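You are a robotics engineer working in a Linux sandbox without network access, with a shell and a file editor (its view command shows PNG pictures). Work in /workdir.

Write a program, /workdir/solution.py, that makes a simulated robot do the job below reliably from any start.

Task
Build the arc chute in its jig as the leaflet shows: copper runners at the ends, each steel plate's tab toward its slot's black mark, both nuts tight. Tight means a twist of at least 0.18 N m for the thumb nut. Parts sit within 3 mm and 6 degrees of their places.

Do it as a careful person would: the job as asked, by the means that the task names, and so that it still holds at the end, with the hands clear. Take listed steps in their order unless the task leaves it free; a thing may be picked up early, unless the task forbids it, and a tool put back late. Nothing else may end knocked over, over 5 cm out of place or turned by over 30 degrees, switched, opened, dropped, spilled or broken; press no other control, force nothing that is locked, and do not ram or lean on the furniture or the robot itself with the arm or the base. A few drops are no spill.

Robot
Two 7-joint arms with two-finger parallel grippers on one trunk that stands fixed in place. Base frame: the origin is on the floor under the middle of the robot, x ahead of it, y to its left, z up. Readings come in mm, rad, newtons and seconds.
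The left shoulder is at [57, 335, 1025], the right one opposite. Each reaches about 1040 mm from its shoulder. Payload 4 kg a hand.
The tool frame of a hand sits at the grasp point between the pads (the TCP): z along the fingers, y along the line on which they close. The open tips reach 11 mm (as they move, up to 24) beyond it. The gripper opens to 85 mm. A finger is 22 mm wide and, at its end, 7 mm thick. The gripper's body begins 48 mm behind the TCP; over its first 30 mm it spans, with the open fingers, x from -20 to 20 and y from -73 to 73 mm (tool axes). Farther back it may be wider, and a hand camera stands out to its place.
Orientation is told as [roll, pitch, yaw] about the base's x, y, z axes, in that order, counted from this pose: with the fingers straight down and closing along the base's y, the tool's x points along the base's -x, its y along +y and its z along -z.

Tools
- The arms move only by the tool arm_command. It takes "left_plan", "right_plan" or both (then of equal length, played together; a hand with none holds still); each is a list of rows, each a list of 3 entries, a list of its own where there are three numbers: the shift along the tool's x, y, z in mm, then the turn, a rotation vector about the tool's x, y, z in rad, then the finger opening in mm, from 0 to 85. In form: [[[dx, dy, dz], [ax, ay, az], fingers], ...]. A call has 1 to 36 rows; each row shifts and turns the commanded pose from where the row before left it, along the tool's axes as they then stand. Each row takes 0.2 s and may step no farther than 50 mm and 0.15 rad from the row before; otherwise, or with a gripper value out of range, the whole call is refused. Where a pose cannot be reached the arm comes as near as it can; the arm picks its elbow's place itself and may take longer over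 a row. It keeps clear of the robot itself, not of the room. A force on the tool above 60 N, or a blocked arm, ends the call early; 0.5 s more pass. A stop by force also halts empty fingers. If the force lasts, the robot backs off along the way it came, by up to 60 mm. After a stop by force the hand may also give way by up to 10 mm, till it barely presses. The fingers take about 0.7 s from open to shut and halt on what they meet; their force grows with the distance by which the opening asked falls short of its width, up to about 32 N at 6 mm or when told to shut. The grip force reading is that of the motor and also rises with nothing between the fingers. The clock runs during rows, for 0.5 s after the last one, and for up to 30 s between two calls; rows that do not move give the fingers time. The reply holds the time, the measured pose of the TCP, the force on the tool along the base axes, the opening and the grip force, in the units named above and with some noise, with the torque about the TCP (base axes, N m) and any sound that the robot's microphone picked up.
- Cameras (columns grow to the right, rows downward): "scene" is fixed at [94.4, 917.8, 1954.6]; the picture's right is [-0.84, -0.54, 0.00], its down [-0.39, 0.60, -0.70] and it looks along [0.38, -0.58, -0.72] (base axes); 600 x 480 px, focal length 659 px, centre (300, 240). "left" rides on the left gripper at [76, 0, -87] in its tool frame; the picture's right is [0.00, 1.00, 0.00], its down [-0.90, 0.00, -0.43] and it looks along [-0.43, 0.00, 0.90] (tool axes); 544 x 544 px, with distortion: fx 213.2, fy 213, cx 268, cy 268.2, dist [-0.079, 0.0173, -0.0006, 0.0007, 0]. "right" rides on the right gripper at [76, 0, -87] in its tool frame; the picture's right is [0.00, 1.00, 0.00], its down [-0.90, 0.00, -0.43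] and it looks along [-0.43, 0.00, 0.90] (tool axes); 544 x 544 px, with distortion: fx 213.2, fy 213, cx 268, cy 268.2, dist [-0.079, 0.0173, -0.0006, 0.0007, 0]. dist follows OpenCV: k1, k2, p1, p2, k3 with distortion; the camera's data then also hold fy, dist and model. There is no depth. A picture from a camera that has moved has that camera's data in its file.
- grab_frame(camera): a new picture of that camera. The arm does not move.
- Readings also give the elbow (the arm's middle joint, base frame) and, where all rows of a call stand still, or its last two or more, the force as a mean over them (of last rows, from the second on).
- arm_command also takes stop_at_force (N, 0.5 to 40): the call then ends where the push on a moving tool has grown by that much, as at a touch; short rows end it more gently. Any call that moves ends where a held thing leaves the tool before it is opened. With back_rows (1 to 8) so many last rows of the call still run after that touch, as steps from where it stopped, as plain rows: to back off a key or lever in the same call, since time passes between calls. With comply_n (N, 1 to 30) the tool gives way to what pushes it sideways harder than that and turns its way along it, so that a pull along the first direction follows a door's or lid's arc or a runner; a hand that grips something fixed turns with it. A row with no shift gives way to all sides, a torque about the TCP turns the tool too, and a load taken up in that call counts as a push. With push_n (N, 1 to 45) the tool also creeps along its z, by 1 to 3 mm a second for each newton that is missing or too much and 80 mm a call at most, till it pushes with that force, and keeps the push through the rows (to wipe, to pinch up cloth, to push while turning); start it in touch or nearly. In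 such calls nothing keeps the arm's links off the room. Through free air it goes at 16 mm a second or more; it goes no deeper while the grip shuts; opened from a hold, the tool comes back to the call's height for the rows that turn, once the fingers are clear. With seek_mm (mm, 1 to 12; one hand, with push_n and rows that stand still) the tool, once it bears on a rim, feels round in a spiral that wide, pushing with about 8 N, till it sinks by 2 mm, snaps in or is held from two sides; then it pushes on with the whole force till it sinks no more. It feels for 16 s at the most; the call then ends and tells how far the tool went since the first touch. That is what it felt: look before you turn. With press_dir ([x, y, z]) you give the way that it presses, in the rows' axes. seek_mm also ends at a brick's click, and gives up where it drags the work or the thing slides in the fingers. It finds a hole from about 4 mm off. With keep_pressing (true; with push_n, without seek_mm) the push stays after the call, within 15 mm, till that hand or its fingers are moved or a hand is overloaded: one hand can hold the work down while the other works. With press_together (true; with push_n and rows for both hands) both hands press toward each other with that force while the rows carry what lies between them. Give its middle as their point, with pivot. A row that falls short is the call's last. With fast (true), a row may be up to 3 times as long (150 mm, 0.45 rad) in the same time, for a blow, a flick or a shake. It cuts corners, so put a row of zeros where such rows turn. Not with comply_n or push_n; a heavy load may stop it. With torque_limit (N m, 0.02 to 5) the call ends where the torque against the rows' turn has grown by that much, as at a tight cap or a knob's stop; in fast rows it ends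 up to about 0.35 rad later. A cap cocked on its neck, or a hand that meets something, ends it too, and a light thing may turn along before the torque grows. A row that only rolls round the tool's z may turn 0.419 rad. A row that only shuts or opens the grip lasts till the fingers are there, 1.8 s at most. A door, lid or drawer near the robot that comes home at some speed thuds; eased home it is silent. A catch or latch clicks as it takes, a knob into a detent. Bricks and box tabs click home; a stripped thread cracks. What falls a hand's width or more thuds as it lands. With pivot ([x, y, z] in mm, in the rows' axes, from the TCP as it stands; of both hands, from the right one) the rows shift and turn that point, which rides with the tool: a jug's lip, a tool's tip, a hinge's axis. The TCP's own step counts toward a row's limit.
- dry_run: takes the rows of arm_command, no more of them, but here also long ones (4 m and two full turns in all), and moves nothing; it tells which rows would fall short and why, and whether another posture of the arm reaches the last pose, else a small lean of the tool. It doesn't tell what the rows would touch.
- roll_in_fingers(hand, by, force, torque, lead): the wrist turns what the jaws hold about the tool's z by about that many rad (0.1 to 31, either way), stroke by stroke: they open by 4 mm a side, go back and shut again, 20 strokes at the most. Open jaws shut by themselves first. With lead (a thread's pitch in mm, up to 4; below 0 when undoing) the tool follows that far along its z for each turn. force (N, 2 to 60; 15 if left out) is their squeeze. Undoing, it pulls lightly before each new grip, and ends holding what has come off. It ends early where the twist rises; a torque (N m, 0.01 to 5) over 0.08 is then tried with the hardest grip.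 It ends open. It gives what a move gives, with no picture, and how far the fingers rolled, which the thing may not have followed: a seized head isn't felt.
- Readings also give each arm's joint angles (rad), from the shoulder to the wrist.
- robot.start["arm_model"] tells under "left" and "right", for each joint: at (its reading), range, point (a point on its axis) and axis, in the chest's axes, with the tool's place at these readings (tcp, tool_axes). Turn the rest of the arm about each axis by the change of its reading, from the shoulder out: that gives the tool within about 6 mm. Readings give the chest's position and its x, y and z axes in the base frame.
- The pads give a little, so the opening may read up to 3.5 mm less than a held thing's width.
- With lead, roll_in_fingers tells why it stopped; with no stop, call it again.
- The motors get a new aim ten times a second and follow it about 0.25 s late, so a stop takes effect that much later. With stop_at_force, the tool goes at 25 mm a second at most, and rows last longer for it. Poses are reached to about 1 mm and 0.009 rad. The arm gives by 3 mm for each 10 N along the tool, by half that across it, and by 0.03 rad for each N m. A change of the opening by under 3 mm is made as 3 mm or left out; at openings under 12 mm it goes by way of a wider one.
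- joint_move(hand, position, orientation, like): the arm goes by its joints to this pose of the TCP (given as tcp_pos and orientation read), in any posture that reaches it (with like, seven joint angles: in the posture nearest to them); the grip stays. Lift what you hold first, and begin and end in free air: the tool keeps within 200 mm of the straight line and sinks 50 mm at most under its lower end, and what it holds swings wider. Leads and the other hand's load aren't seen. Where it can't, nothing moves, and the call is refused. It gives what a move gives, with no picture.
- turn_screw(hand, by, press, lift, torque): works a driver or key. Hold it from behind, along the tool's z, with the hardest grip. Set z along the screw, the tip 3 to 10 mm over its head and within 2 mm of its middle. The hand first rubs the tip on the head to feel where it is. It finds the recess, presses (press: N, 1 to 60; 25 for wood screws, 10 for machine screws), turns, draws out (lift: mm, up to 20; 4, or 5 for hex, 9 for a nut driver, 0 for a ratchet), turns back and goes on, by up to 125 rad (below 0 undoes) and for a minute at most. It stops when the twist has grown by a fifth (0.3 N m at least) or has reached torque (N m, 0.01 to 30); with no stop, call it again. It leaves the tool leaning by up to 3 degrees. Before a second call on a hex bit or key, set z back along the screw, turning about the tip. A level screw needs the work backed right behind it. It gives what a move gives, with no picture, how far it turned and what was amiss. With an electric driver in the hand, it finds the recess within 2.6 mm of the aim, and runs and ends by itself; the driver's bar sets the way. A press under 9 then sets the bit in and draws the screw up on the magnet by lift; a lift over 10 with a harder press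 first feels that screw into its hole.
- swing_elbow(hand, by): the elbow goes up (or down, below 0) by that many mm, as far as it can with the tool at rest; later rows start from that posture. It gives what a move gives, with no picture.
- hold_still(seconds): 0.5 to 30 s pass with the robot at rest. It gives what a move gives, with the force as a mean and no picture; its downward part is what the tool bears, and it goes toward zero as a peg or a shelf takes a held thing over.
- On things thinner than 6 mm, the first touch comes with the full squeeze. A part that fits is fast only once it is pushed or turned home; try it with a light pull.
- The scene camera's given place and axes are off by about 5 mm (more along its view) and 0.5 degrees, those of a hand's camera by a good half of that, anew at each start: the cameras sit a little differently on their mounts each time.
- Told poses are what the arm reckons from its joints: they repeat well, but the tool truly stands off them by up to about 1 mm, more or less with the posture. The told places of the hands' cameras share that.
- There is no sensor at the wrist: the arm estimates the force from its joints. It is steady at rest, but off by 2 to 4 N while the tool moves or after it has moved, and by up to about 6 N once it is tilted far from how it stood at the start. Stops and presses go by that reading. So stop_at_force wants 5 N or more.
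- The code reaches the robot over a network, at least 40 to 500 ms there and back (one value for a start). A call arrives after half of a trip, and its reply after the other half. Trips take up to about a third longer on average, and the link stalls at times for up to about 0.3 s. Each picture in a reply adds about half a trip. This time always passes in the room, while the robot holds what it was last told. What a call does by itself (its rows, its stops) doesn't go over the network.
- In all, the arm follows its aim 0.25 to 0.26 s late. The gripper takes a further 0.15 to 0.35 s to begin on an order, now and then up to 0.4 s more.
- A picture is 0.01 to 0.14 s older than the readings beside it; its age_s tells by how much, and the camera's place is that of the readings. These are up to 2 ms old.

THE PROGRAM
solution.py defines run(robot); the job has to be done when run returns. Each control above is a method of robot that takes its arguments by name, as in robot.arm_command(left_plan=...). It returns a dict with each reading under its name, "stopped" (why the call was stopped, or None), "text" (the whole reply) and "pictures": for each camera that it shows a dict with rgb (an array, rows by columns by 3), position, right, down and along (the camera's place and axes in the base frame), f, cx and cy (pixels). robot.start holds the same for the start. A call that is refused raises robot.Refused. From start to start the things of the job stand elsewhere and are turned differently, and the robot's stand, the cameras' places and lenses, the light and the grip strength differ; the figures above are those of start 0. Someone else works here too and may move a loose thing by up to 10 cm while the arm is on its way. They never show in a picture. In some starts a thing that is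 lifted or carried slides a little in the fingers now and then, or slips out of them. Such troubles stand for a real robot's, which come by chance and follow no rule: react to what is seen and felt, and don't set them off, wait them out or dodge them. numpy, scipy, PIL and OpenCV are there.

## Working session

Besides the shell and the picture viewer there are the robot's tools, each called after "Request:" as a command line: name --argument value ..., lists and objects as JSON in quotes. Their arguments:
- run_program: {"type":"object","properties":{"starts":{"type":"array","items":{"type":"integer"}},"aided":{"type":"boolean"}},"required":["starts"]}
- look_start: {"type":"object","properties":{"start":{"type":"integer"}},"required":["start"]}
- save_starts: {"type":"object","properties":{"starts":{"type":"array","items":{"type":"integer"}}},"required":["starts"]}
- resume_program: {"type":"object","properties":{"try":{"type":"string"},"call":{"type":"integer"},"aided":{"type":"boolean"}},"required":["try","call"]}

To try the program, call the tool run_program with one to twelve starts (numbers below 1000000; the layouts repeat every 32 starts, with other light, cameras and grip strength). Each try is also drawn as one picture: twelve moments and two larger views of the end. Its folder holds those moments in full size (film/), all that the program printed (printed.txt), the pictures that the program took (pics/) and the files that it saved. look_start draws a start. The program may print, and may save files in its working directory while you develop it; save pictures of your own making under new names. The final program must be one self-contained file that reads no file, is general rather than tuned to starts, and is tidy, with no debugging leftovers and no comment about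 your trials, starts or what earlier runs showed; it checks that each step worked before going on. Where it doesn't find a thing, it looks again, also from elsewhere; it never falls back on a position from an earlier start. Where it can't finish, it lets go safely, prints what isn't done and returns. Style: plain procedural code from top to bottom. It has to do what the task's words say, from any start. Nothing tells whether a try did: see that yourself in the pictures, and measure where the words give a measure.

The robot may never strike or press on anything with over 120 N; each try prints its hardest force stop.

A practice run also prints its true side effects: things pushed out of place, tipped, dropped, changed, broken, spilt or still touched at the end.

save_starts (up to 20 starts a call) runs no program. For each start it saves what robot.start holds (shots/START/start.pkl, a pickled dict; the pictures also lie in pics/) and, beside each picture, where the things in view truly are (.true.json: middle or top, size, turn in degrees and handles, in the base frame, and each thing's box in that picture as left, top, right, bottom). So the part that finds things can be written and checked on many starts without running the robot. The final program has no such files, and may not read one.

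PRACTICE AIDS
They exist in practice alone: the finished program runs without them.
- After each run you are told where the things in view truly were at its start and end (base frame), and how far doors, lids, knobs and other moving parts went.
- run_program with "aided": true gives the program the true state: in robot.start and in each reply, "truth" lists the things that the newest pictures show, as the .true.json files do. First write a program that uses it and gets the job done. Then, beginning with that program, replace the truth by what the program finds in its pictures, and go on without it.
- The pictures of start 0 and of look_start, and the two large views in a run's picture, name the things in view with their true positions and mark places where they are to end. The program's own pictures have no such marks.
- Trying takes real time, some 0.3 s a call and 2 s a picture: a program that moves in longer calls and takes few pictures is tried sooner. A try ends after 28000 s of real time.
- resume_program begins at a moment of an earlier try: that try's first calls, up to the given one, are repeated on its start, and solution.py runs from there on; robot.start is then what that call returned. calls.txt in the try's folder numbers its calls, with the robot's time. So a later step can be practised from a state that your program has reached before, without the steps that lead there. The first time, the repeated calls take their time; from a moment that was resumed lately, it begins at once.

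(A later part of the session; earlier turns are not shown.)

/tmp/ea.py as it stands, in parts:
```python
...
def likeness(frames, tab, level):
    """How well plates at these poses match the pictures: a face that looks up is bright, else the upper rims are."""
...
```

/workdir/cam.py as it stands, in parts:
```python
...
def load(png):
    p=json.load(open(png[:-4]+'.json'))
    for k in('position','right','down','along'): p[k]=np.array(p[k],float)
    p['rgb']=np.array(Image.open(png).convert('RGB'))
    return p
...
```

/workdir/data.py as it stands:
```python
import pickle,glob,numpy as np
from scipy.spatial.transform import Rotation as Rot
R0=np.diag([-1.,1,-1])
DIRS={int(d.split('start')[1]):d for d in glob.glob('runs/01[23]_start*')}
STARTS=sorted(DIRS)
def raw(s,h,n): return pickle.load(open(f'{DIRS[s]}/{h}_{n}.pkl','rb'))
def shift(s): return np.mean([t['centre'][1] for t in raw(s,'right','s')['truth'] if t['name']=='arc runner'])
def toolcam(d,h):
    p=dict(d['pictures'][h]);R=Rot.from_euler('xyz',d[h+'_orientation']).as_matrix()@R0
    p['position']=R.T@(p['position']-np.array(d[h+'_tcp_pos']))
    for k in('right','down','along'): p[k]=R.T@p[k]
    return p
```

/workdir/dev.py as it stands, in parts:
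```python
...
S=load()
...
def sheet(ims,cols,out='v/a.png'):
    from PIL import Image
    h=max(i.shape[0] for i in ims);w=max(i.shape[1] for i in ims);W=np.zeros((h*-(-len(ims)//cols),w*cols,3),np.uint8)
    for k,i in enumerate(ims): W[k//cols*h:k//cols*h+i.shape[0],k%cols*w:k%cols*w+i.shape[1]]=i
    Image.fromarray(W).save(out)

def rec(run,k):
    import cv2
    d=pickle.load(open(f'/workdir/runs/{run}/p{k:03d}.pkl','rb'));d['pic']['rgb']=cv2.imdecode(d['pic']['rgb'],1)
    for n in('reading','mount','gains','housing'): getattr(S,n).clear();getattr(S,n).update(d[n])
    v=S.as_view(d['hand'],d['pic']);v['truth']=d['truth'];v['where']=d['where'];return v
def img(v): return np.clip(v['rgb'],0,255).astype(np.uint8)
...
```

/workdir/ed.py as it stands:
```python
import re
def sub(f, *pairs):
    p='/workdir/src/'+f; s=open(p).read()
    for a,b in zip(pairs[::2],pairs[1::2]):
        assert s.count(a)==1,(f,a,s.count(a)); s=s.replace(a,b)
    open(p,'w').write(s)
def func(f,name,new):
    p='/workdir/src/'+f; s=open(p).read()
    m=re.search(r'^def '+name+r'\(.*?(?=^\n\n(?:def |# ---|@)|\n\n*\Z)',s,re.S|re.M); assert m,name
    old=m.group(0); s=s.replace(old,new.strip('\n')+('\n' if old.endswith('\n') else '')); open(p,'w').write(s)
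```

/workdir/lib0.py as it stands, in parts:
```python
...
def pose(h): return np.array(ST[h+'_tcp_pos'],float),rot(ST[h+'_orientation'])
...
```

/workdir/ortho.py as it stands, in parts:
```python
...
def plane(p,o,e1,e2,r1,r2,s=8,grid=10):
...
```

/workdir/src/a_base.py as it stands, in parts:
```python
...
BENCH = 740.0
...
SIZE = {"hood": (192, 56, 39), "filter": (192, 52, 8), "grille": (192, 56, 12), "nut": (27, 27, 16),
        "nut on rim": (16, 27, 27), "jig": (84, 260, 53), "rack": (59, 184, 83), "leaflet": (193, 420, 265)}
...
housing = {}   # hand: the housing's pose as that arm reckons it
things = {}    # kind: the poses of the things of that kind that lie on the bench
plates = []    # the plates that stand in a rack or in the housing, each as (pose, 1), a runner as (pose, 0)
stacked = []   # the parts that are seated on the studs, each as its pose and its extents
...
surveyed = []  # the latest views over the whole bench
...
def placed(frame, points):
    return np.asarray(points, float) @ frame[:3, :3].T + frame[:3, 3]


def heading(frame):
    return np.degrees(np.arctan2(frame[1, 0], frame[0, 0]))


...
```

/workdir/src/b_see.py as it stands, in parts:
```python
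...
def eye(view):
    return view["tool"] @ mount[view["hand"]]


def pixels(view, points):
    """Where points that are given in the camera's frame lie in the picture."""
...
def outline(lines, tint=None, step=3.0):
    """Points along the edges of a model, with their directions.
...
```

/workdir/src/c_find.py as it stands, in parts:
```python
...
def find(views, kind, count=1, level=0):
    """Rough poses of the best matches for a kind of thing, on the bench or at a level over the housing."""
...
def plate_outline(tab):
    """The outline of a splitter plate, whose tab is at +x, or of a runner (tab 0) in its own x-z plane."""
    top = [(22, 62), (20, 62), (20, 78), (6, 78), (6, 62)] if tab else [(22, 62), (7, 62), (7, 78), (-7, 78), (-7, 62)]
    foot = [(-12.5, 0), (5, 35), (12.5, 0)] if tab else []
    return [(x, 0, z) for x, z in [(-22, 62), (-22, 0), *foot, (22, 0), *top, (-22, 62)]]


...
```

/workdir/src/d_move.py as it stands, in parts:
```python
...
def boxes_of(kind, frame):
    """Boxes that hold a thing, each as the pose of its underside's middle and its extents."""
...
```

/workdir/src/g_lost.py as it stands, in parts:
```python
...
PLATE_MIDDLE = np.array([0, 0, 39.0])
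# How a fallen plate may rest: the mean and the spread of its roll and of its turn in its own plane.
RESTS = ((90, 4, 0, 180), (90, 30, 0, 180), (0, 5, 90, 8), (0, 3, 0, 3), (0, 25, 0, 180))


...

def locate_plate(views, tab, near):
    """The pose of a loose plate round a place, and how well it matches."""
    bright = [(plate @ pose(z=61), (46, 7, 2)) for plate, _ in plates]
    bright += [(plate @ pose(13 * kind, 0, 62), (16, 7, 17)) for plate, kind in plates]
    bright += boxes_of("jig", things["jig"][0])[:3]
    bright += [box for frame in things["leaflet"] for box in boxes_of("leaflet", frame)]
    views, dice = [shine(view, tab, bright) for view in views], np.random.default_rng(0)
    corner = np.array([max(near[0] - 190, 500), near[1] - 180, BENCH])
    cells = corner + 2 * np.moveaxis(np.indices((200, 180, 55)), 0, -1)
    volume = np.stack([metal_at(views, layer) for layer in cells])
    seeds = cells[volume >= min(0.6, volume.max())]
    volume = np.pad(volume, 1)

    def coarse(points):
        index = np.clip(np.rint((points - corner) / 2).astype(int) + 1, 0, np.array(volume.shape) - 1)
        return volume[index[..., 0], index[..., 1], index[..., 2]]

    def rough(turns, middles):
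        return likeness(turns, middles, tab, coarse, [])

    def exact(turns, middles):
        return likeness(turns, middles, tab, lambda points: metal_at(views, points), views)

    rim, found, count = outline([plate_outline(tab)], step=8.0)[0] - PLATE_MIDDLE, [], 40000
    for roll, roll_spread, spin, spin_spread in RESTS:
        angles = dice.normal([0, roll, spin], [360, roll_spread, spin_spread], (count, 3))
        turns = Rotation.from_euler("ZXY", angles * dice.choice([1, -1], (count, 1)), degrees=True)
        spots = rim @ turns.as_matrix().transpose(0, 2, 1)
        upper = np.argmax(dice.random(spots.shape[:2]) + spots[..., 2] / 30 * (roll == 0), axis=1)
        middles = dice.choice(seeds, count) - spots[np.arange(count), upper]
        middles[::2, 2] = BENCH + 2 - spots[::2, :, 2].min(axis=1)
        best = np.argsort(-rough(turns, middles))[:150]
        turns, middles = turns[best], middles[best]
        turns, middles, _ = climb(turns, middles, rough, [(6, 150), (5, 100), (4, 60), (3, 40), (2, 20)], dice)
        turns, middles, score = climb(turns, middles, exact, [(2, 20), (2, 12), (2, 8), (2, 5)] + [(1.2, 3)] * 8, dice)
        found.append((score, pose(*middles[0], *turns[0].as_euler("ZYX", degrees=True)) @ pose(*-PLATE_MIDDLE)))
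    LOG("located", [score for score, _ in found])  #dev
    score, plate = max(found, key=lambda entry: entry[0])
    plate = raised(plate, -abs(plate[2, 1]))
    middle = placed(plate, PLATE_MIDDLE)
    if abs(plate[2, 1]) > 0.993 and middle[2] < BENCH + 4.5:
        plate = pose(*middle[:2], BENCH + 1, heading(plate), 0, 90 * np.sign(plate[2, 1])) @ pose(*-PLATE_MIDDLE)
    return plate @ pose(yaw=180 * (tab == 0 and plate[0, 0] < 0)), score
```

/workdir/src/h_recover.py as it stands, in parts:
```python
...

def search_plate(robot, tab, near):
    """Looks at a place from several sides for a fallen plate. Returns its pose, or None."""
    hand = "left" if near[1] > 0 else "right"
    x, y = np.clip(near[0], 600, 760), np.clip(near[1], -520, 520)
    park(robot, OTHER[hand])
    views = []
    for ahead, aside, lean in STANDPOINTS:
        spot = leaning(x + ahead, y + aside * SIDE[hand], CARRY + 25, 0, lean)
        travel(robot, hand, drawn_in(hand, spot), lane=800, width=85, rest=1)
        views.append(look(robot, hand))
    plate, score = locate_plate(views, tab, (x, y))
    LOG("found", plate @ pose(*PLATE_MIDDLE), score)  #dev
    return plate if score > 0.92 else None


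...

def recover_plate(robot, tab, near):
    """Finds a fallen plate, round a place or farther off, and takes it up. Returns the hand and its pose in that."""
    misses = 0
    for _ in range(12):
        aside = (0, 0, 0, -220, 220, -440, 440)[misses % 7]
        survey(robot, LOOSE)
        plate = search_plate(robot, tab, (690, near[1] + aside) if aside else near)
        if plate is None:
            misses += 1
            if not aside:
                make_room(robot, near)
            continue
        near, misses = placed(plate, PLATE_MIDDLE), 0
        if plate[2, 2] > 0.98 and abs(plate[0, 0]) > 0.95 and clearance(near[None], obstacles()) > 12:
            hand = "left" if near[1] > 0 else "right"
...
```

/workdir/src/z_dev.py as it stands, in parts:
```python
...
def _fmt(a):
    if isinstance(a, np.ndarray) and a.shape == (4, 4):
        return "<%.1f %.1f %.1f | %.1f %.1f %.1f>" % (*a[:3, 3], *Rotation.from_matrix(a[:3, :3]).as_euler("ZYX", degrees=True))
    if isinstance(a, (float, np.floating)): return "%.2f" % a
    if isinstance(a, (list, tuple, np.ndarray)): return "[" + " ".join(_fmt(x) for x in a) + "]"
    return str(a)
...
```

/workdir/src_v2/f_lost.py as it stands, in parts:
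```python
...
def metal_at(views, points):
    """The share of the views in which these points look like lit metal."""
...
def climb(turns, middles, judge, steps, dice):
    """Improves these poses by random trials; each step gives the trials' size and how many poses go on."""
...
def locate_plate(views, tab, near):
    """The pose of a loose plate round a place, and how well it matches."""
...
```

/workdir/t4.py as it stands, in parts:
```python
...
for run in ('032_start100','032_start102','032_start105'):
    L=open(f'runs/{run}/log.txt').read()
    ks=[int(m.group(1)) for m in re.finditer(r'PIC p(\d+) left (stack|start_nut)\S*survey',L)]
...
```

```bash
cd /workdir; cat > replay.py <<'E'
from dev import *
import cv2,re
def setup(run,k,lost=None):
    """k: number of the first survey picture of a search."""
    sv=[rec(run,k),rec(run,k+1)];vs=[rec(run,j) for j in range(k+2,k+8)]
    old=S.LOG;S.LOG=lambda *a:0
    for kind in S.LOOSE: S.things[kind]=S.find(sv,kind,2 if kind=='nut' else 1)
    S.LOG=old;S.surveyed[:]=sv;S.stacked[:]=[]
    sh=round(S.housing['left'][1,3]/50)*50
    S.things['jig']=[S.housing['left']];S.things['rack']=[S.pose(750,sh+y,740) for y in(280,-280)]
    ts={tuple(t['centre']):t for v in sv+vs for t in v['truth'] if t['size'][0]==2}
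    std=[t for t in ts.values() if t['tilt']<5 and (abs(t['centre'][0]-750)<2.5 and abs(t['centre'][2]-784)<1 or abs(t['centre'][2]-791)<2 and abs(t['centre'][0]-725)<3)]
    odd=[t for t in ts.values() if t not in std]
    if not odd and lost is not None: odd=[min(std,key=lambda t:np.hypot(*(np.array(t['centre'][:2])-lost)))];std.remove(odd[0])
    S.plates[:]=[(S.pose(*t['centre'][:2],t['centre'][2]-39,t['yaw']+90),int('plate' in t['name'])) for t in std]
    return vs,odd
def show(vs,f,tab,half=50,sc=2.4,c=None):
    ims=[]
    for v in vs:
        a=S.pixels(v,S.placed(S.inv(S.eye(v)),S.placed(f,(0,0,39)) if c is None else c));x,y=[int(np.clip(q-half,0,544-2*half)) for q in a]
        im=cv2.resize(img(v)[y:y+2*half,x:x+2*half],None,fx=sc,fy=sc,interpolation=cv2.INTER_CUBIC)
        at=S.pixels(v,S.placed(S.inv(S.eye(v))@f,np.array(S.plate_outline(tab))))
        cv2.polylines(im,[np.rint(((at-[x,y]+.5)*sc-.5)*16).astype(np.int32)],True,(255,0,255),1,cv2.LINE_AA,4);ims.append(im)
    return ims
def searches(run):
    """(first survey picture, lost place) of every search in a run"""
    L=open(f'runs/{run}/log.txt').read().split('\n');out=[];lost=None;pics=[]
    for l in L:
        w=l.split()
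        if len(w)>4 and w[1]=='PIC': pics.append(int(w[2][1:]))
        if l.startswith('# LOST <'): lost=np.array([float(w[2][1:]),float(w[3])])
        if l.startswith('# found <'): out.append((pics[-8],lost,np.array([float(w[2][1:]),float(w[3]),float(w[4])]),float(w[-1])))
    return out
E
cat > t11.py <<'E'
from replay import *
ims=[]
for run,k,lost,tab in(('041_start130',19,(731,346),0),('041_start129',167,(750,-229),1)):
    vs,odd=setup(run,k,np.array(lost));print([(t['name'],t['centre'],t['tilt'],t['yaw']) for t in odd])
    f,sc=S.locate_plate(vs,tab,lost);print(S._fmt(f@S.pose(0,0,39)),sc);ims+=show(vs,f,tab,c=odd[0]['centre'])
sheet(ims,6)
E
time python3 t11.py
```

```text
[('arc runner', [754.0, 345.0, 784.0], 2, -90.0)]
# located [0.91 0.87 0.73 0.48 1.01]
<751.2 506.0 761.9 | -27.8 48.7 -97.5> 1.0102347387847679
[('splitter plate', [789.0, -229.0, 781.0], 63, -94.0)]
# located [0.64 0.74 0.77 0.66 0.76]
<773.9 -224.8 773.5 | -174.7 -65.0 176.0> 0.7668089155136293
real	0m22.262s
user	0m21.089s
sys	0m1.214s
```

View /workdir/v/a.png

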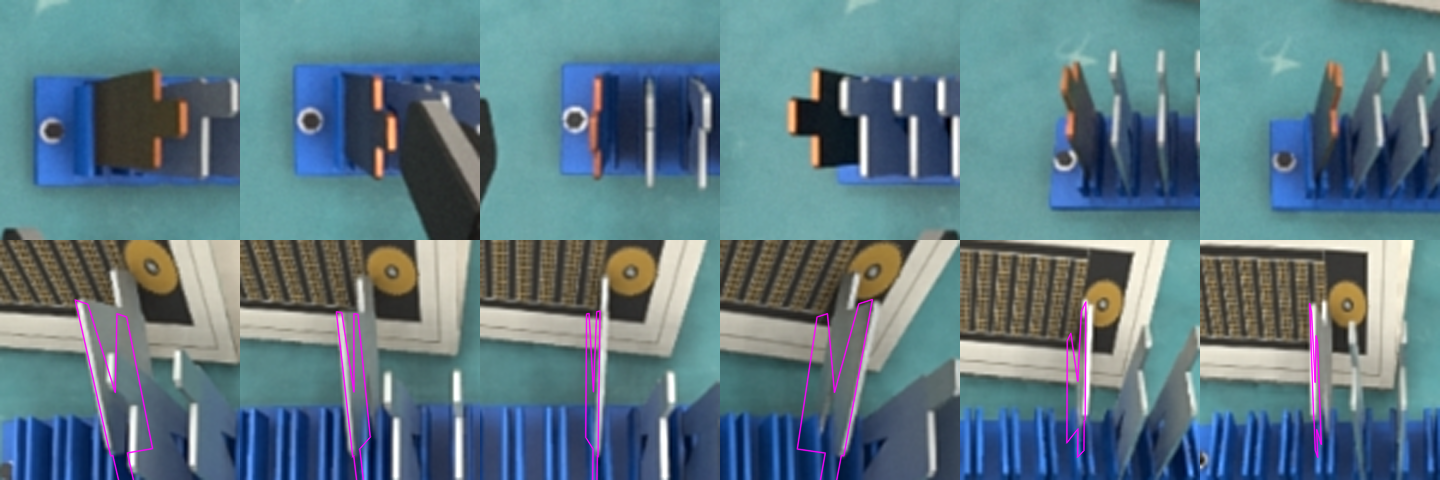

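```bash
cd /workdir; cat > t12.py <<'E'
from replay import *
rows=[];n=0
for d in sorted(glob.glob('runs/03[2-9]_start*')+glob.glob('runs/04[01]_start*')):
    run=d[5:]
    for k,lost,mid,sc in searches(run):
        n+=1
        if sc>1.05: continue
        try: ts={tuple(t['centre']):t for j in range(k,k+8) for t in pickle.load(open(f'{d}/p{j:03d}.pkl','rb'))['truth'] if t['size'][0]==2}
        except Exception: continue
        odd=[t for t in ts.values() if not(t['tilt']<5 and (abs(t['centre'][0]-750)<1.5 and abs(t['centre'][2]-784)<1 or abs(t['centre'][2]-791)<2 and abs(t['centre'][0]-725)<3))]
        t=min(odd,key=lambda t:np.linalg.norm(t['centre']-mid)) if odd else None
        rows.append((sc,run,k,mid.round().tolist(),t and (round(np.linalg.norm(t['centre']-mid)),t['name'][:3],t['centre'],t['tilt'])))
print(n)
for r in sorted(rows,key=lambda r:-r[0]): print(*r)
E
python3 t12.py | cut -c1-130
```

```text
233
1.05 041_start128 87 [749.0, 276.0, 782.0] None
1.04 032_start105 53 [656.0, -280.0, 762.0] (1, 'spl', [657.0, -279.0, 762.0], 90)
1.02 032_start102 13 [797.0, 187.0, 764.0] (2, 'spl', [796.0, 186.0, 765.0], 98)
1.01 041_start130 19 [751.0, 506.0, 761.0] (163, 'arc', [754.0, 345.0, 784.0], 2)
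1.0 041_start131 233 [527.0, 339.0, 751.0] (2, 'spl', [527.0, 339.0, 749.0], 90)
0.98 041_start134 76 [744.0, -311.0, 762.0] (3, 'spl', [742.0, -312.0, 765.0], 90)
0.95 041_start132 109 [841.0, -276.0, 762.0] (1, 'spl', [842.0, -277.0, 762.0], 90)
0.95 041_start133 21 [741.0, 347.0, 782.0] (2, 'arc', [740.0, 348.0, 784.0], 4)
0.91 041_start131 21 [697.0, 343.0, 764.0] (1, 'arc', [698.0, 344.0, 764.0], 97)
0.89 041_start133 11 [669.0, 276.0, 766.0] (102, 'arc', [740.0, 348.0, 784.0], 4)
0.88 041_start131 29 [698.0, 343.0, 763.0] (1, 'arc', [698.0, 344.0, 764.0], 97)
0.84 041_start131 11 [666.0, 324.0, 764.0] (58, 'arc', [717.0, 344.0, 785.0], 51)
0.83 041_start131 37 [724.0, 104.0, 748.0] (242, 'arc', [698.0, 344.0, 764.0], 97)
0.81 040_start127 90 [715.0, 52.0, 786.0] (199, 'spl', [631.0, 233.0, 784.0], 36)
0.81 041_start129 241 [774.0, -214.0, 777.0] (22, 'spl', [789.0, -229.0, 781.0], 63)
0.79 041_start129 167 [774.0, -221.0, 774.0] (19, 'spl', [789.0, -229.0, 781.0], 63)
0.78 041_start129 177 [782.0, -232.0, 777.0] (9, 'spl', [789.0, -229.0, 781.0], 63)
0.78 041_start129 185 [762.0, -235.0, 770.0] (30, 'spl', [789.0, -229.0, 781.0], 63)
0.77 041_start129 225 [770.0, -234.0, 774.0] (21, 'spl', [789.0, -229.0, 781.0], 63)
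0.77 041_start129 233 [777.0, -220.0, 776.0] (16, 'spl', [789.0, -229.0, 781.0], 63)
0.72 041_start131 193 [722.0, -108.0, 754.0] (487, 'spl', [527.0, 339.0, 749.0], 90)
0.72 041_start131 209 [500.0, -360.0, 775.0] (700, 'spl', [527.0, 339.0, 749.0], 90)
0.71 041_start129 257 [724.0, -35.0, 751.0] (207, 'spl', [789.0, -229.0, 781.0], 63)
0.7 041_start129 217 [721.0, 151.0, 768.0] (386, 'spl', [789.0, -229.0, 781.0], 63)
0.69 041_start131 201 [721.0, -108.0, 755.0] (488, 'spl', [527.0, 339.0, 749.0], 90)
0.69 041_start131 217 [497.0, -28.0, 784.0] (369, 'spl', [527.0, 339.0, 749.0], 90)
0.68 041_start129 201 [725.0, -33.0, 749.0] (208, 'spl', [789.0, -229.0, 781.0], 63)
0.67 041_start131 183 [722.0, -111.0, 760.0] (490, 'spl', [527.0, 339.0, 749.0], 90)
0.64 041_start131 225 [496.0, -447.0, 772.0] (787, 'spl', [527.0, 339.0, 749.0], 90)
0.61 041_start129 209 [798.0, -616.0, 743.0] (389, 'spl', [789.0, -229.0, 781.0], 63)
0.55 041_start129 249 [497.0, -424.0, 778.0] (351, 'spl', [789.0, -229.0, 781.0], 63)
0.54 041_start129 193 [721.0, -615.0, 749.0] (393, 'spl', [789.0, -229.0, 781.0], 63)
0.54 041_start131 243 [782.0, 348.0, 744.0] (455, 'spl', [539.0, -36.0, 749.0], 90)
0.54 041_start131 251 [741.0, 339.0, 783.0] (427, 'spl', [539.0, -36.0, 749.0], 90)
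0.54 041_start131 259 [783.0, 349.0, 741.0] (455, 'spl', [539.0, -36.0, 749.0], 90)
```

```bash
cd /workdir; awk '/LOST filter/{f=1} f' runs/041_start134/log.txt | grep -v "find [hgnl]\|survey" | cut -c1-125 | sed 's/stack>bring>bring>take>//' | head -60; cat > t13.py <<'E'
from replay import *
import os
ims=[]
L=open('runs/041_start134/log.txt').read().split('\n');i=[k for k,l in enumerate(L) if 'LOST filter' in l][0]
ks=[int(l.split()[2][1:]) for l in L[i:] if ' PIC ' in l and 'grasp' in l][:3]
for k in ks:
    v=rec('041_start134',k);ims.append(img(v)[:400,72:472]);print([t for t in v['truth'] if 'filter' in t['name']])
sheet(ims,3)
E
python3 t13.py
```

```text
# LOST filter <633.7 -149.0 863.7 | 34.4 -35.2 179.9>
778 t1944 r stack>bring>grip <633.8 -149.1 864.0 | 34.4 -35.2 179.9> w 66.3 F [-0.3, 1.0, 1.6] Tz -0.14 J-0.2,0.7,-0.6,1.9,0.
779 t1946 r stack>bring>reach_for <633.5 -148.9 913.8 | 34.4 -35.2 179.9> w 66.3 F [0.3, 0.8, 2.2] Tz -0.23 J-0.3,0.7,-0.8,1.
# find filter <645.0 -167.5 740.0 | -3.0 0.0 0.0> 0.73
# plan filter <645.0 -167.5 740.0 | -3.0 0.0 0.0> 6.80 [right <0.0 0.0 0.0 | 0.0 0.0 0.0> 0 35 60.00 True]
786 t1965 l stack>bring>take>grasp>park>travel>reach_for <469.7 450.9 1079.0 | 0.1 -25.1 179.9> w 85.3 F [1.3, 0.0, 2.3] Tz 0
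787 t1969 r stack>bring>take>grasp>travel>reach_for <636.5 -166.9 878.5 | -2.8 -35.1 -179.9> w 85.3 F [-1.5, 0.8, 2.6] Tz -0.
788 PIC p141 right stack>bring>take>grasp
# refine [-0.06 -3.18 0.37] 0.39
# find filter <645.0 -167.5 740.0 | -3.0 0.0 0.0> 0.73
# plan filter <645.0 -167.5 740.0 | -3.0 0.0 0.0> 6.80 [right <0.0 0.0 0.0 | 0.0 0.0 0.0> 0 35 60.00 True]
793 t1984 l stack>bring>take>grasp>park>travel>reach_for <469.2 450.2 1079.9 | 0.1 -25.1 179.9> w 85.3 F [1.8, 0.1, 1.8] Tz 0
794 t1987 r stack>bring>take>grasp>travel>reach_for <636.5 -167.2 878.6 | -3.4 -34.7 -179.9> w 85.3 F [-0.9, -0.6, 2.9] Tz -0
795 PIC p144 right stack>bring>take>grasp
# refine [-0.07 -3.07 0.33] 0.40
# find filter <640.0 -165.0 740.0 | -6.0 0.0 0.0> 0.63
# plan filter <640.0 -165.0 740.0 | -6.0 0.0 0.0> 6.81 [right <0.0 0.0 0.0 | 0.0 0.0 0.0> 0 35 60.00 True]
800 t2003 l stack>bring>take>grasp>park>travel>reach_for <470.1 450.1 1079.7 | 0.1 -24.9 179.9> w 85.3 F [2.1, 1.5, 1.2] Tz 0
801 t2007 r stack>bring>take>grasp>travel>reach_for <632.6 -164.2 878.8 | -6.1 -34.9 -179.9> w 85.3 F [-0.2, 1.0, 2.9] Tz -0.
802 PIC p147 right stack>bring>take>grasp
# refine [2.06 -5.42 3.53] 0.43
# find filter <642.5 -170.0 740.0 | -3.0 0.0 0.0> 0.77
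# plan filter <642.5 -170.0 740.0 | -3.0 0.0 0.0> 4.66 [right <0.0 0.0 0.0 | 0.0 0.0 0.0> 0 35 74.00 True]
807 t2023 l stack>bring>take>grasp>park>travel>reach_for <469.4 450.7 1080.0 | 0.0 -24.9 179.9> w 85.3 F [2.5, 1.2, 2.0] Tz 0
808 t2026 r stack>bring>take>grasp>travel>reach_for <634.6 -170.0 879.3 | -3.1 -35.1 180.0> w 85.3 F [-2.1, 1.8, 2.2] Tz -0.1
809 PIC p150 right stack>bring>take>grasp
# refine [0.13 -0.13 0.53] 0.42
810 t2029 r stack>bring>take>grasp>reach_for <634.7 -169.7 808.3 | -3.0 -35.0 179.9> w 74.4 F [-1.5, 1.7, 4.0] Tz -0.18 J0.8,
811 t2031 r stack>bring>take>grasp <634.2 -169.4 764.3 | -3.0 -35.0 179.9> w 74.4 F [-0.1, 0.7, 1.5] Tz -0.09 J0.9,0.9,0.7,1.
812 t2034 r stack>bring>take>grasp>seize>grip <634.1 -169.3 764.8 | -2.9 -35.0 179.8> w 50.4 F [0.0, 0.5, 1.8] Tz -0.09 J0.9,
813 PIC p151 right stack>bring>take>grasp
# refine [7.69 1.03 -0.63] 0.33
# gripped False
814 t2035 r stack>bring>take>grasp>reach_for <634.7 -169.0 781.0 | -2.5 -35.0 179.7> w 39.3 F [-0.5, 1.9, 1.9] Tz -0.37 J0.8,
# LOST filter <634.7 -169.0 781.0 | -2.5 -35.0 179.7>
815 t2038 r stack>bring>grip <635.8 -175.8 791.3 | -2.8 -35.6 178.5> w 65.5 F [0.2, -0.3, 2.7] Tz -0.09 J0.8,0.9,0.6,1.9,1.0,
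816 t2040 r stack>bring>reach_for <634.9 -169.6 832.0 | -2.3 -34.9 179.5> w 65.5 F [-1.6, 1.6, 1.8] Tz -0.27 J0.7,0.7,0.4,1.9
817 t2041 r stack>bring>reach_for <635.4 -171.5 834.2 | -2.9 -34.9 179.6> w 65.5 F [-0.6, 1.0, 2.6] Tz -0.22 J0.6,0.7,0.4,1.9
# find filter <637.5 -167.5 740.0 | -9.0 0.0 0.0> 0.54
# plan filter <637.5 -167.5 740.0 | -9.0 0.0 0.0> 5.93 [right <0.0 0.0 0.0 | 0.0 0.0 0.0> 0 35 66.00 True]
831 t2078 l stack>bring>take>grasp>park>travel>reach_for <469.7 450.1 1080.2 | 0.1 -25.1 180.0> w 85.3 F [1.0, 1.1, 2.3] Tz 0
832 t2082 r stack>bring>take>grasp>travel>reach_for <628.9 -166.5 878.7 | -9.0 -35.1 180.0> w 85.3 F [-1.9, 1.9, 2.9] Tz -0.2
833 PIC p158 right stack>bring>take>grasp
# refine [12.41 4.05 5.54] 0.36
# find filter <650.0 -170.0 740.0 | -6.0 0.0 0.0> 0.56
# plan filter <650.0 -170.0 740.0 | -6.0 0.0 0.0> 6.88 [right <0.0 0.0 0.0 | 0.0 0.0 0.0> 0 35 60.00 True]
842 t2111 l stack>bring>take>grasp>park>travel>reach_for <470.3 450.5 1079.9 | 0.1 -25.0 180.0> w 85.3 F [1.3, -1.3, 0.4] Tz 
843 t2115 r stack>bring>take>grasp>travel>reach_for <642.3 -168.5 879.5 | -6.2 -35.0 180.0> w 85.3 F [-1.2, 0.9, 3.1] Tz -0.2
844 PIC p163 right stack>bring>take>grasp
# refine [-0.13 5.04 2.49] 0.37
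845 t2118 r stack>bring>take>grasp>reach_for <642.3 -169.7 809.1 | -6.3 -35.0 -179.9> w 60.3 F [0.6, 1.1, 3.0] Tz -0.13 J0.7,
846 t2121 r stack>bring>take>grasp <642.5 -168.7 763.7 | -6.2 -35.0 -179.9> w 60.3 F [-0.3, 1.0, 3.4] Tz -0.07 J0.8,0.9,0.5,1
847 t2122 r stack>bring>take>grasp>seize>grip <642.3 -172.0 765.6 | -6.1 -35.1 179.8> w 8.3 F [-1.4, -1.8, 5.4] Tz -0.3 J0.8,
848 t2125 r stack>bring>take>grasp>grip <642.2 -171.7 765.7 | -6.2 -35.1 179.8> w 60.1 F [0.3, 0.9, 2.3] Tz -0.21 J0.8,0.9,0.
# find filter <640.0 -157.5 740.0 | -12.0 0.0 0.0> 0.55
# plan filter <640.0 -157.5 740.0 | -12.0 0.0 0.0> 39.13 [right <0.0 0.0 0.0 | 0.0 0.0 0.0> 0 35 60.00 True]
859 t2156 l stack>bring>take>grasp>park>travel>reach_for <469.9 449.8 1080.8 | 0.1 -24.8 -179.8> w 85.3 F [1.4, 2.2, 2.0] Tz 
860 t2157 l stack>bring>take>grasp>park>unwind <470.0 449.8 1080.7 | 0.1 -24.8 -179.9> w 85.3 F [1.4, 2.3, 2.1] Tz -0.07 J-0.
861 t2160 l stack>bring>take>grasp>park>unwind <470.0 450.0 1079.9 | 0.1 -24.8 -179.8> w 85.3 F [1.4, 1.9, 1.7] Tz -0.06 J-0.
862 t2164 r stack>bring>take>grasp>travel>reach_for <633.5 -157.1 877.4 | -12.2 -35.0 179.8> w 84.8 F [-0.3, 0.7, 3.8] Tz -0.
[{'name': 'flame filter', 'centre': [644.0, -171.0, 754.0], 'size': [192.0, 52.0, 8.0], 'yaw': 177.0, 'tilt': 25, 'foot_top_z': [740.0, 769.0]}]
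[{'name': 'flame filter', 'centre': [644.0, -171.0, 754.0], 'size': [192.0, 52.0, 8.0], 'yaw': 177.0, 'tilt': 25, 'foot_top_z': [740.0, 769.0]}]
[{'name': 'flame filter', 'centre': [644.0, -171.0, 754.0], 'size': [192.0, 52.0, 8.0], 'yaw': 177.0, 'tilt': 25, 'foot_top_z': [740.0, 769.0]}]
```

View /workdir/v/a.png

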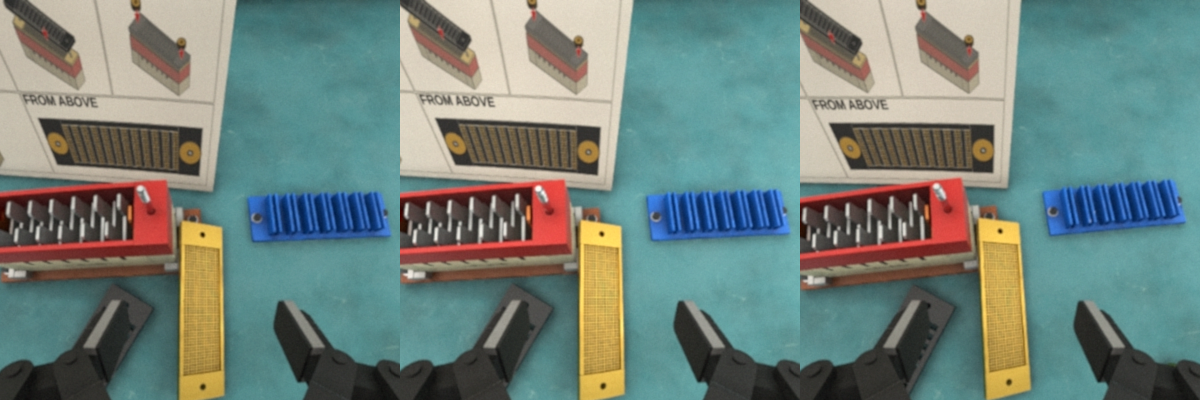

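```bash
cd /workdir; cat > e1.py <<'E'
from ed import *
sub('g_lost.py','''# How a fallen plate may rest: the mean and the spread of its roll and of its turn in its own plane.
RESTS = ((90, 4, 0, 180), (90, 30, 0, 180), (0, 5, 90, 8), (0, 3, 0, 3), (0, 25, 0, 180))
''','''# How a fallen plate may rest: the spread of its heading, the mean and the spread of its roll and of its turn in its
# own plane. It may lie flat or aslant, stand on its side or its feet, hang in a rack's slot, or lean on something.
RESTS = ((360, 90, 4, 0, 180), (360, 90, 30, 0, 180), (360, 0, 5, 90, 8), (360, 0, 3, 0, 3), (2, 0, 3, 0, 2),
         (2, 0, 3, 0, 45), (360, 0, 25, 0, 180))
''','''    bright += [box for frame in things["leaflet"] for box in boxes_of("leaflet", frame)]
''','''    bright += [box for frame in things["leaflet"] for box in boxes_of("leaflet", frame)]
    bright += [(frame, SIZE["hood"]) for frame in things["hood"] if not tab]
''','''    for roll, roll_spread, spin, spin_spread in RESTS:
        angles = dice.normal([0, roll, spin], [360, roll_spread, spin_spread], (count, 3))
''','''    for yaw_spread, roll, roll_spread, spin, spin_spread in RESTS:
        angles = dice.normal([heading(things["rack"][0]), roll, spin], [yaw_spread, roll_spread, spin_spread], (count, 3))
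        angles[:, 0] += dice.choice([0, 180], count)
''','''Rotation.from_euler("ZXY", angles * dice.choice([1, -1], (count, 1)), degrees=True)''','''Rotation.from_euler("ZXY", angles * dice.choice([1, -1], (count, 1)) ** [0, 1, 1], degrees=True)''')
E
python3 e1.py; cat > t11.py <<'E'
from replay import *
ims=[]
for run,k,lost,tab in(('041_start130',19,(731,346),0),('041_start133',11,(731,346),0),('041_start133',21,(731,346),0),('041_start131',11,(731,346),0),('041_start131',21,(731,346),0),('041_start131',37,(700,346),0),('041_start129',167,(750,-229),1),('041_start129',177,(750,-229),1)):
    vs,odd=setup(run,k,np.array(lost));print(run,k,[(t['name'],t['centre'],t['tilt'],t['yaw']) for t in odd])
    f,sc=S.locate_plate(vs,tab,lost);print(S._fmt(f@S.pose(0,0,39)),round(sc,2));ims+=show([vs[0],vs[3],vs[5]],f,tab,c=odd[0]['centre'])
sheet(ims,6)
E
time python3 t11.py
```

```text
041_start130 19 [('arc runner', [754.0, 345.0, 784.0], 2, -90.0)]
# located [0.58 0.75 0.76 0.70 1.06 0.72 0.74]
<754.9 344.3 783.5 | -0.5 0.6 1.4> 1.06
041_start133 11 [('arc runner', [740.0, 348.0, 784.0], 4, -90.0)]
# located [0.42 0.47 0.44 0.93 0.94 0.94 0.62]
<741.2 346.2 782.5 | 0.2 -0.8 -3.9> 0.94
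041_start133 21 [('arc runner', [740.0, 348.0, 784.0], 4, -90.0)]
# located [0.48 0.66 0.51 0.94 0.95 0.95 0.65]
<740.9 346.5 782.4 | -0.2 -0.6 -3.6> 0.95
041_start131 11 [('arc runner', [717.0, 344.0, 785.0], 51, -89.0)]
# located [0.36 0.49 0.46 0.55 0.53 0.55 0.63]
<741.5 216.8 776.6 | -59.1 -23.7 167.1> 0.63
041_start131 21 [('arc runner', [698.0, 344.0, 764.0], 97, -87.0)]
# located [0.36 0.63 0.90 0.55 0.54 0.91 0.85]
<696.7 343.4 763.3 | -14.4 85.5 162.2> 0.91
041_start131 37 [('arc runner', [698.0, 344.0, 764.0], 97, -87.0)]
# located [0.30 0.45 0.84 0.31 0.28 0.76 0.46]
<714.5 344.8 763.9 | -2.0 86.8 -7.9> 0.84
041_start129 167 [('splitter plate', [789.0, -229.0, 781.0], 63, -94.0)]
# located [0.67 0.72 0.73 0.67 0.72 0.82 0.76]
<787.5 -222.1 781.4 | -1.1 -32.5 13.4> 0.82
041_start129 177 [('splitter plate', [789.0, -229.0, 781.0], 63, -94.0)]
# located [0.68 0.73 0.82 0.64 0.74 0.79 0.79]
<774.4 -216.1 775.5 | -126.7 -55.1 -47.7> 0.82
real	1m31.039s
user	1m26.731s
sys	0m4.495s
```

View /workdir/v/a.png

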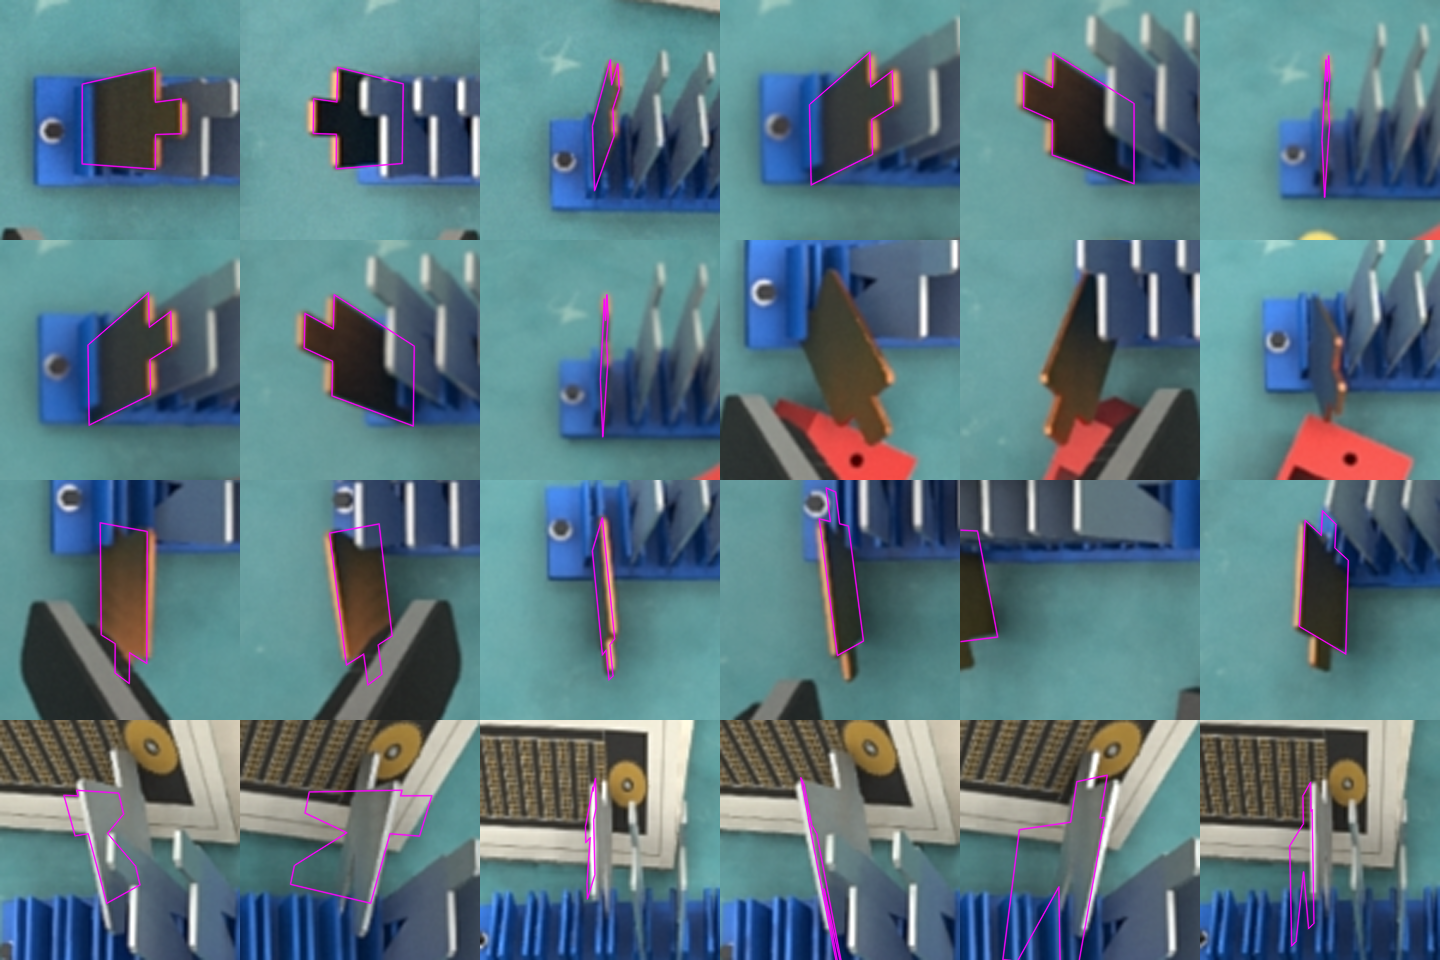

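```bash
cd /workdir; cat > t14.py <<'E'
from replay import *
from scipy.spatial.transform import Rotation as R
ims=[]
for run,k,lost,tab,sg in(('041_start129',167,(750,-229),1,1),('041_start129',177,(750,-229),1,1),('041_start131',11,(731,346),0,-1)):
    vs,odd=setup(run,k,np.array(lost));t=odd[0]
    keep={};sh=S.shine;S.shine=lambda *a:keep.setdefault(id(a[0]),sh(*a));rests=S.RESTS;S.RESTS=rests[:1];lg=S.LOG;S.LOG=lambda *a:0;S.locate_plate(vs,tab,lost);S.RESTS=rests;S.shine=sh
    W=list(keep.values())
    ex=lambda T,M:S.likeness(T,M,tab,lambda p:S.metal_at(W,p),W);ro=lambda T,M:S.likeness(T,M,tab,lambda p:S.metal_at(W,p),[])
    best=[]
    for y,p in((t['yaw']+90,sg*t['tilt']),(t['yaw']+270,-sg*t['tilt'])):
        T=R.from_euler('ZY',[[y,p]],degrees=True);M=np.array([t['centre']]);s0=ex(T,M)
        T,M,s=S.climb(T,M,ex,[(1.2,1)]*8,np.random.default_rng(0));print(run,k,s0,round(s,2),ro(T,M),M,T.as_euler('ZYX',degrees=True));best.append((s,S.pose(*M[0],*T[0].as_euler('ZYX',degrees=True))@S.pose(0,0,-39)))
    ims+=show(vs,max(best,key=lambda b:b[0])[1],tab)
sheet(ims,6)
E
time python3 t14.py
```

```text
041_start129 167 [0.79] 0.83 [0.36] [[ 788.87 -229.45  780.96]] [[-9.28 62.82 -5.35]]
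041_start129 167 [0.74] 0.78 [0.35] [[ 788.71 -228.51  781.48]] [[175.27 -62.58   1.88]]
041_start129 177 [0.76] 0.83 [0.37] [[ 788.6  -228.88  780.88]] [[-8.64 65.19 -5.6 ]]
041_start129 177 [0.69] 0.77 [0.37] [[ 788.33 -229.24  781.24]] [[170.21 -64.38   6.11]]
041_start131 11 [0.56] 0.7 [0.19] [[715.46 343.75 784.44]] [[ -2.13 -52.79   4.94]]
041_start131 11 [0.56] 0.7 [0.19] [[715.46 343.75 784.44]] [[177.87  52.79  -4.94]]
real	0m18.536s
user	0m17.949s
sys	0m0.780s
```

View /workdir/v/a.png

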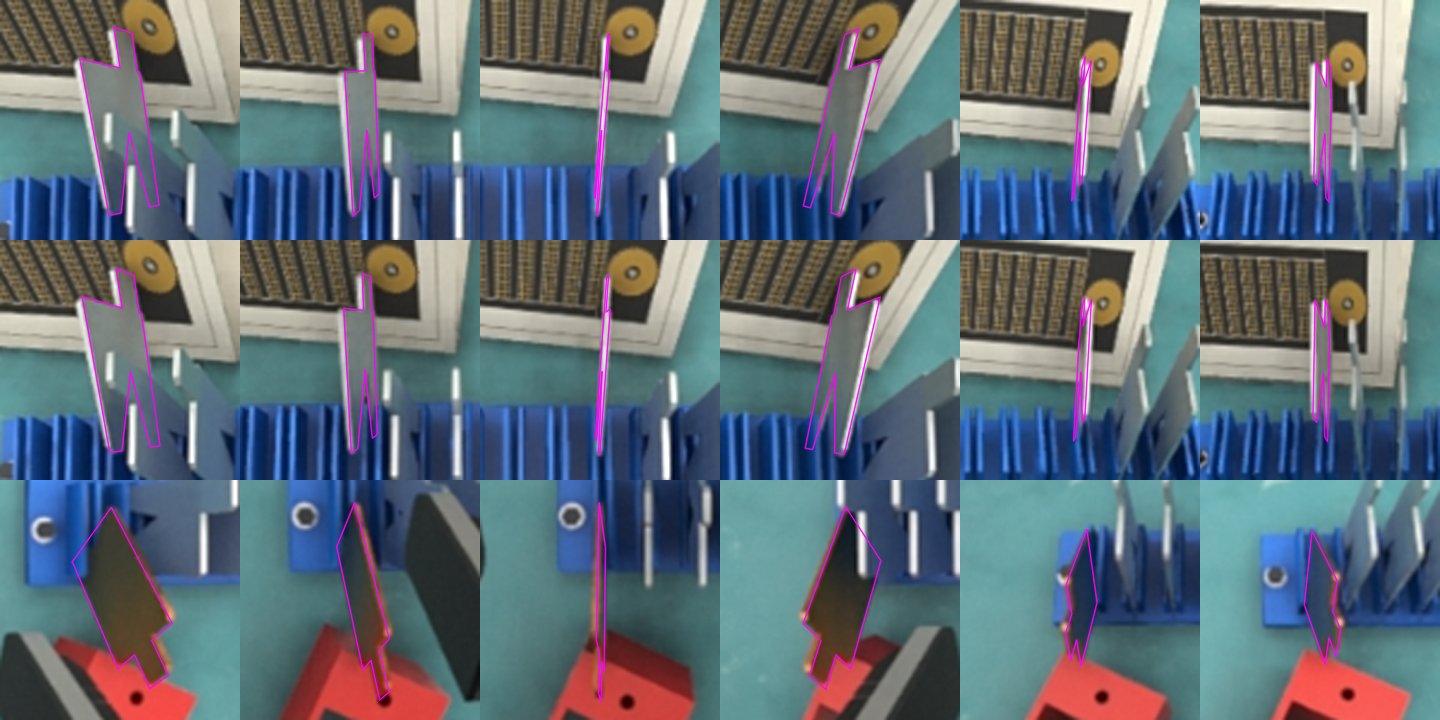

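```bash
cd /workdir; cp src_v6/g_lost.py src/g_lost.py; cat > e1.py <<'E'
from ed import *
sub('g_lost.py','''    bright += [box for frame in things["leaflet"] for box in boxes_of("leaflet", frame)]
''','''    bright += [box for frame in things["leaflet"] for box in boxes_of("leaflet", frame)]
    bright += [(frame, SIZE["hood"]) for frame in things["hood"] if not tab]
''','''def locate_plate(views, tab, near):
    """The pose of a loose plate round a place, and how well it matches."""
''','''def guesses(rest, rim, seeds, dice, count=40000):
    """Turns and middles of plates that rest in this way and have a point of their rim on one of the seeds."""
    roll, roll_spread, spin, spin_spread = rest
    angles = dice.normal([0, roll, spin], [360, roll_spread, spin_spread], (count, 3))
    turns = Rotation.from_euler("ZXY", angles * dice.choice([1, -1], (count, 1)), degrees=True)
    spots = rim @ turns.as_matrix().transpose(0, 2, 1)
    upper = np.argmax(dice.random(spots.shape[:2]) + spots[..., 2] / 30 * (roll == 0), axis=1)
    middles = dice.choice(seeds, count) - spots[np.arange(count), upper]
    middles[::2, 2] = BENCH + 2 - spots[::2, :, 2].min(axis=1)
    return turns, middles


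def dropped_back(home, rim):
    """Turns and middles of a plate that has dropped back into its slot, upright or tipped in its own plane."""
    spin, x, z = np.mgrid[-102:103:6, -60:61:3, -4:1:4].reshape(3, -1)
    turns = Rotation.from_matrix(home[:3, :3]) * Rotation.from_rotvec(np.outer(spin, [0, 1, 0]), degrees=True)
    lowest = (turns.as_matrix()[:, 2] @ rim.T).min(axis=1)
    return turns, placed(home, np.column_stack([x, 0 * x, z - lowest]))


def locate_plate(views, tab, near, home):
    """The pose of a loose plate round a place or in the rack slot that it came from, and how well it matches."""
''')
s=open('/workdir/src/g_lost.py').read()
a=s.index('    rim, found, count = outline');b=s.index('    LOG("located"')
s=s[:a]+'''    def best_of(turns, middles, judge, keep):
        best = np.argsort(-judge(turns, middles))[:keep]
        return turns[best], middles[best]

    def polished(turns, middles, credit=0.0):
        turns, middles, score = climb(turns, middles, exact, [(2, 20), (2, 12), (2, 8), (2, 5)] + [(1.2, 3)] * 8, dice)
        return score + credit, pose(*middles[0], *turns[0].as_euler("ZYX", degrees=True)) @ pose(*-PLATE_MIDDLE)

    rim = outline([plate_outline(tab)], step=8.0)[0] - PLATE_MIDDLE
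    found = [polished(*best_of(*dropped_back(home, rim), exact, 20), credit=0.15)]
    for rest in RESTS:
        turns, middles = best_of(*guesses(rest, rim, seeds, dice), rough, 150)
        turns, middles, _ = climb(turns, middles, rough, [(6, 150), (5, 100), (4, 60), (3, 40), (2, 20)], dice)
        found.append(polished(turns, middles))
'''+s[b:]
open('/workdir/src/g_lost.py','w').write(s)
sub('h_recover.py','def search_plate(robot, tab, near):','def search_plate(robot, tab, near, home):','locate_plate(views, tab, (x, y))','locate_plate(views, tab, (x, y), home)',
'def recover_plate(robot, tab, near):','def recover_plate(robot, tab, near, home):','(690, near[1] + aside) if aside else near)','(690, near[1] + aside) if aside else near, home)','recover_plate(robot, tab, near)\n','recover_plate(robot, tab, near, plate)\n')
E
python3 e1.py; cat > t15.py <<'E'
from replay import *
from multiprocessing import Pool
S._F['echo']=0
def jobs(run):
    L=open(f'runs/{run}/log.txt').read().split('\n');pics=[];home=None;out=[];first=False
    for l in L:
        w=l.split()
        if len(w)>4 and w[1]=='PIC': pics.append(int(w[2][1:]))
        if len(w)>4 and w[3].endswith('fit_plate>take_plate>seize>grip'): home=float(w[5]);x=float(w[4][1:]);z=float(w[6]);first=True
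        if l.startswith('# LOST <'): lost=np.array([float(w[2][1:]),float(w[3])])
        if l.startswith('# found <') and home is not None and (first or float(w[-1])<1.05):
            out.append((run,pics[-8],lost,home,x,int(z>796),float(w[-1])));first=False
    return out
def one(j):
    run,k,lost,y,x,tab,was=j
    vs,odd=setup(run,k,np.array([750,y]));lg=[];S.LOG=lambda *a:lg.append(a)
    home=S.pose(750,y,745,180*(tab and x<738));rests=S.RESTS;S.RESTS=();
    f,sc=S.locate_plate(vs,tab,(np.clip(lost[0],600,760),lost[1]),home);S.RESTS=rests;mid=S.placed(f,(0,0,39))
    t=min(odd,key=lambda t:np.linalg.norm(t['centre']-mid))
    return sc,run,k,tab,was,round(np.linalg.norm(t['centre']-mid),1),t['centre'],t['tilt'],round(np.degrees(np.arccos(f[2,2]))),round(x)
J=[j for d in sorted(glob.glob('runs/04[01]_start*')+glob.glob('runs/039_start*')) for j in jobs(d[5:])]
J=[j for j in J if not(j[0]=='041_start129' and j[1]>180) and not(j[0]=='041_start131' and j[1]>100)];print(len(J))
with Pool(2) as p: R=p.map(one,J)
for r in sorted(R,key=lambda r:-r[0])[:26]: print('%.2f'%r[0],*r[1:])
E
time timeout 570 python3 t15.py
```

```text
Traceback (most recent call last):
  File "/workdir/t15.py", line 21, in <module>
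    J=[j for d in sorted(glob.glob('runs/04[01]_start*')+glob.glob('runs/039_start*')) for j in jobs(d[5:])]
                                                                                                ~~~~^^^^^^^
  File "/workdir/t15.py", line 12, in jobs
    out.append((run,pics[-8],lost,home,x,int(z>796),float(w[-1])));first=False
                             ^^^^
UnboundLocalError: cannot access local variable 'lost' where it is not associated with a value

real	0m0.304s
user	0m0.445s
sys	0m0.062s
```

```bash
cd /workdir; grep -h "take_plate>seize>grip" runs/041_start129/log.txt | head -4 | cut -c1-140; sed -i "s/        if l.startswith('# LOST <'): lost=/        if len(w)>5 and w[1][0]=='t' and 'recover_plate' not in w[3]: lost=np.array([float(w[4][1:]),float(w[5])])\n&/" t15.py; time timeout 570 python3 t15.py
```

```text
29 t72 r fit_plates>fit_plate>fit_plate>take_plate>seize>grip <729.5 -295.5 812.8 | -0.2 -30.2 -179.9> w 2.3 F [-0.2, 0.3, 2.5] Tz -0.14 J-0
215 t505 l fit_plates>fit_plate>fit_plate>take_plate>seize>grip <731.3 395.8 813.2 | -0.3 -29.9 180.0> w 2.3 F [-2.2, -2.7, 1.5] Tz 0.19 J-0
307 t708 l fit_plates>fit_plate>fit_plate>take_plate>seize>grip <754.2 263.5 824.5 | -0.4 -30.2 -179.8> w 2.3 F [-1.4, -0.2, 1.8] Tz 0.0 J0.
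326 t752 l fit_plates>fit_plate>fit_plate>take_plate>seize>grip <753.6 285.7 825.7 | -0.5 -30.0 179.9> w 2.3 F [-1.8, -1.1, 1.6] Tz 0.05 J0.Traceback (most recent call last):
  File "/workdir/t15.py", line 22, in <module>
    J=[j for d in sorted(glob.glob('runs/04[01]_start*')+glob.glob('runs/039_start*')) for j in jobs(d[5:])]
                                                                                                ~~~~^^^^^^^
  File "/workdir/t15.py", line 10, in jobs
    if len(w)>5 and w[1][0]=='t' and 'recover_plate' not in w[3]: lost=np.array([float(w[4][1:]),float(w[5])])
                                                                                                 ~~~~~^^^^^^
ValueError: could not convert string to float: '|'

real	0m0.374s
user	0m0.552s
sys	0m0.028s
```

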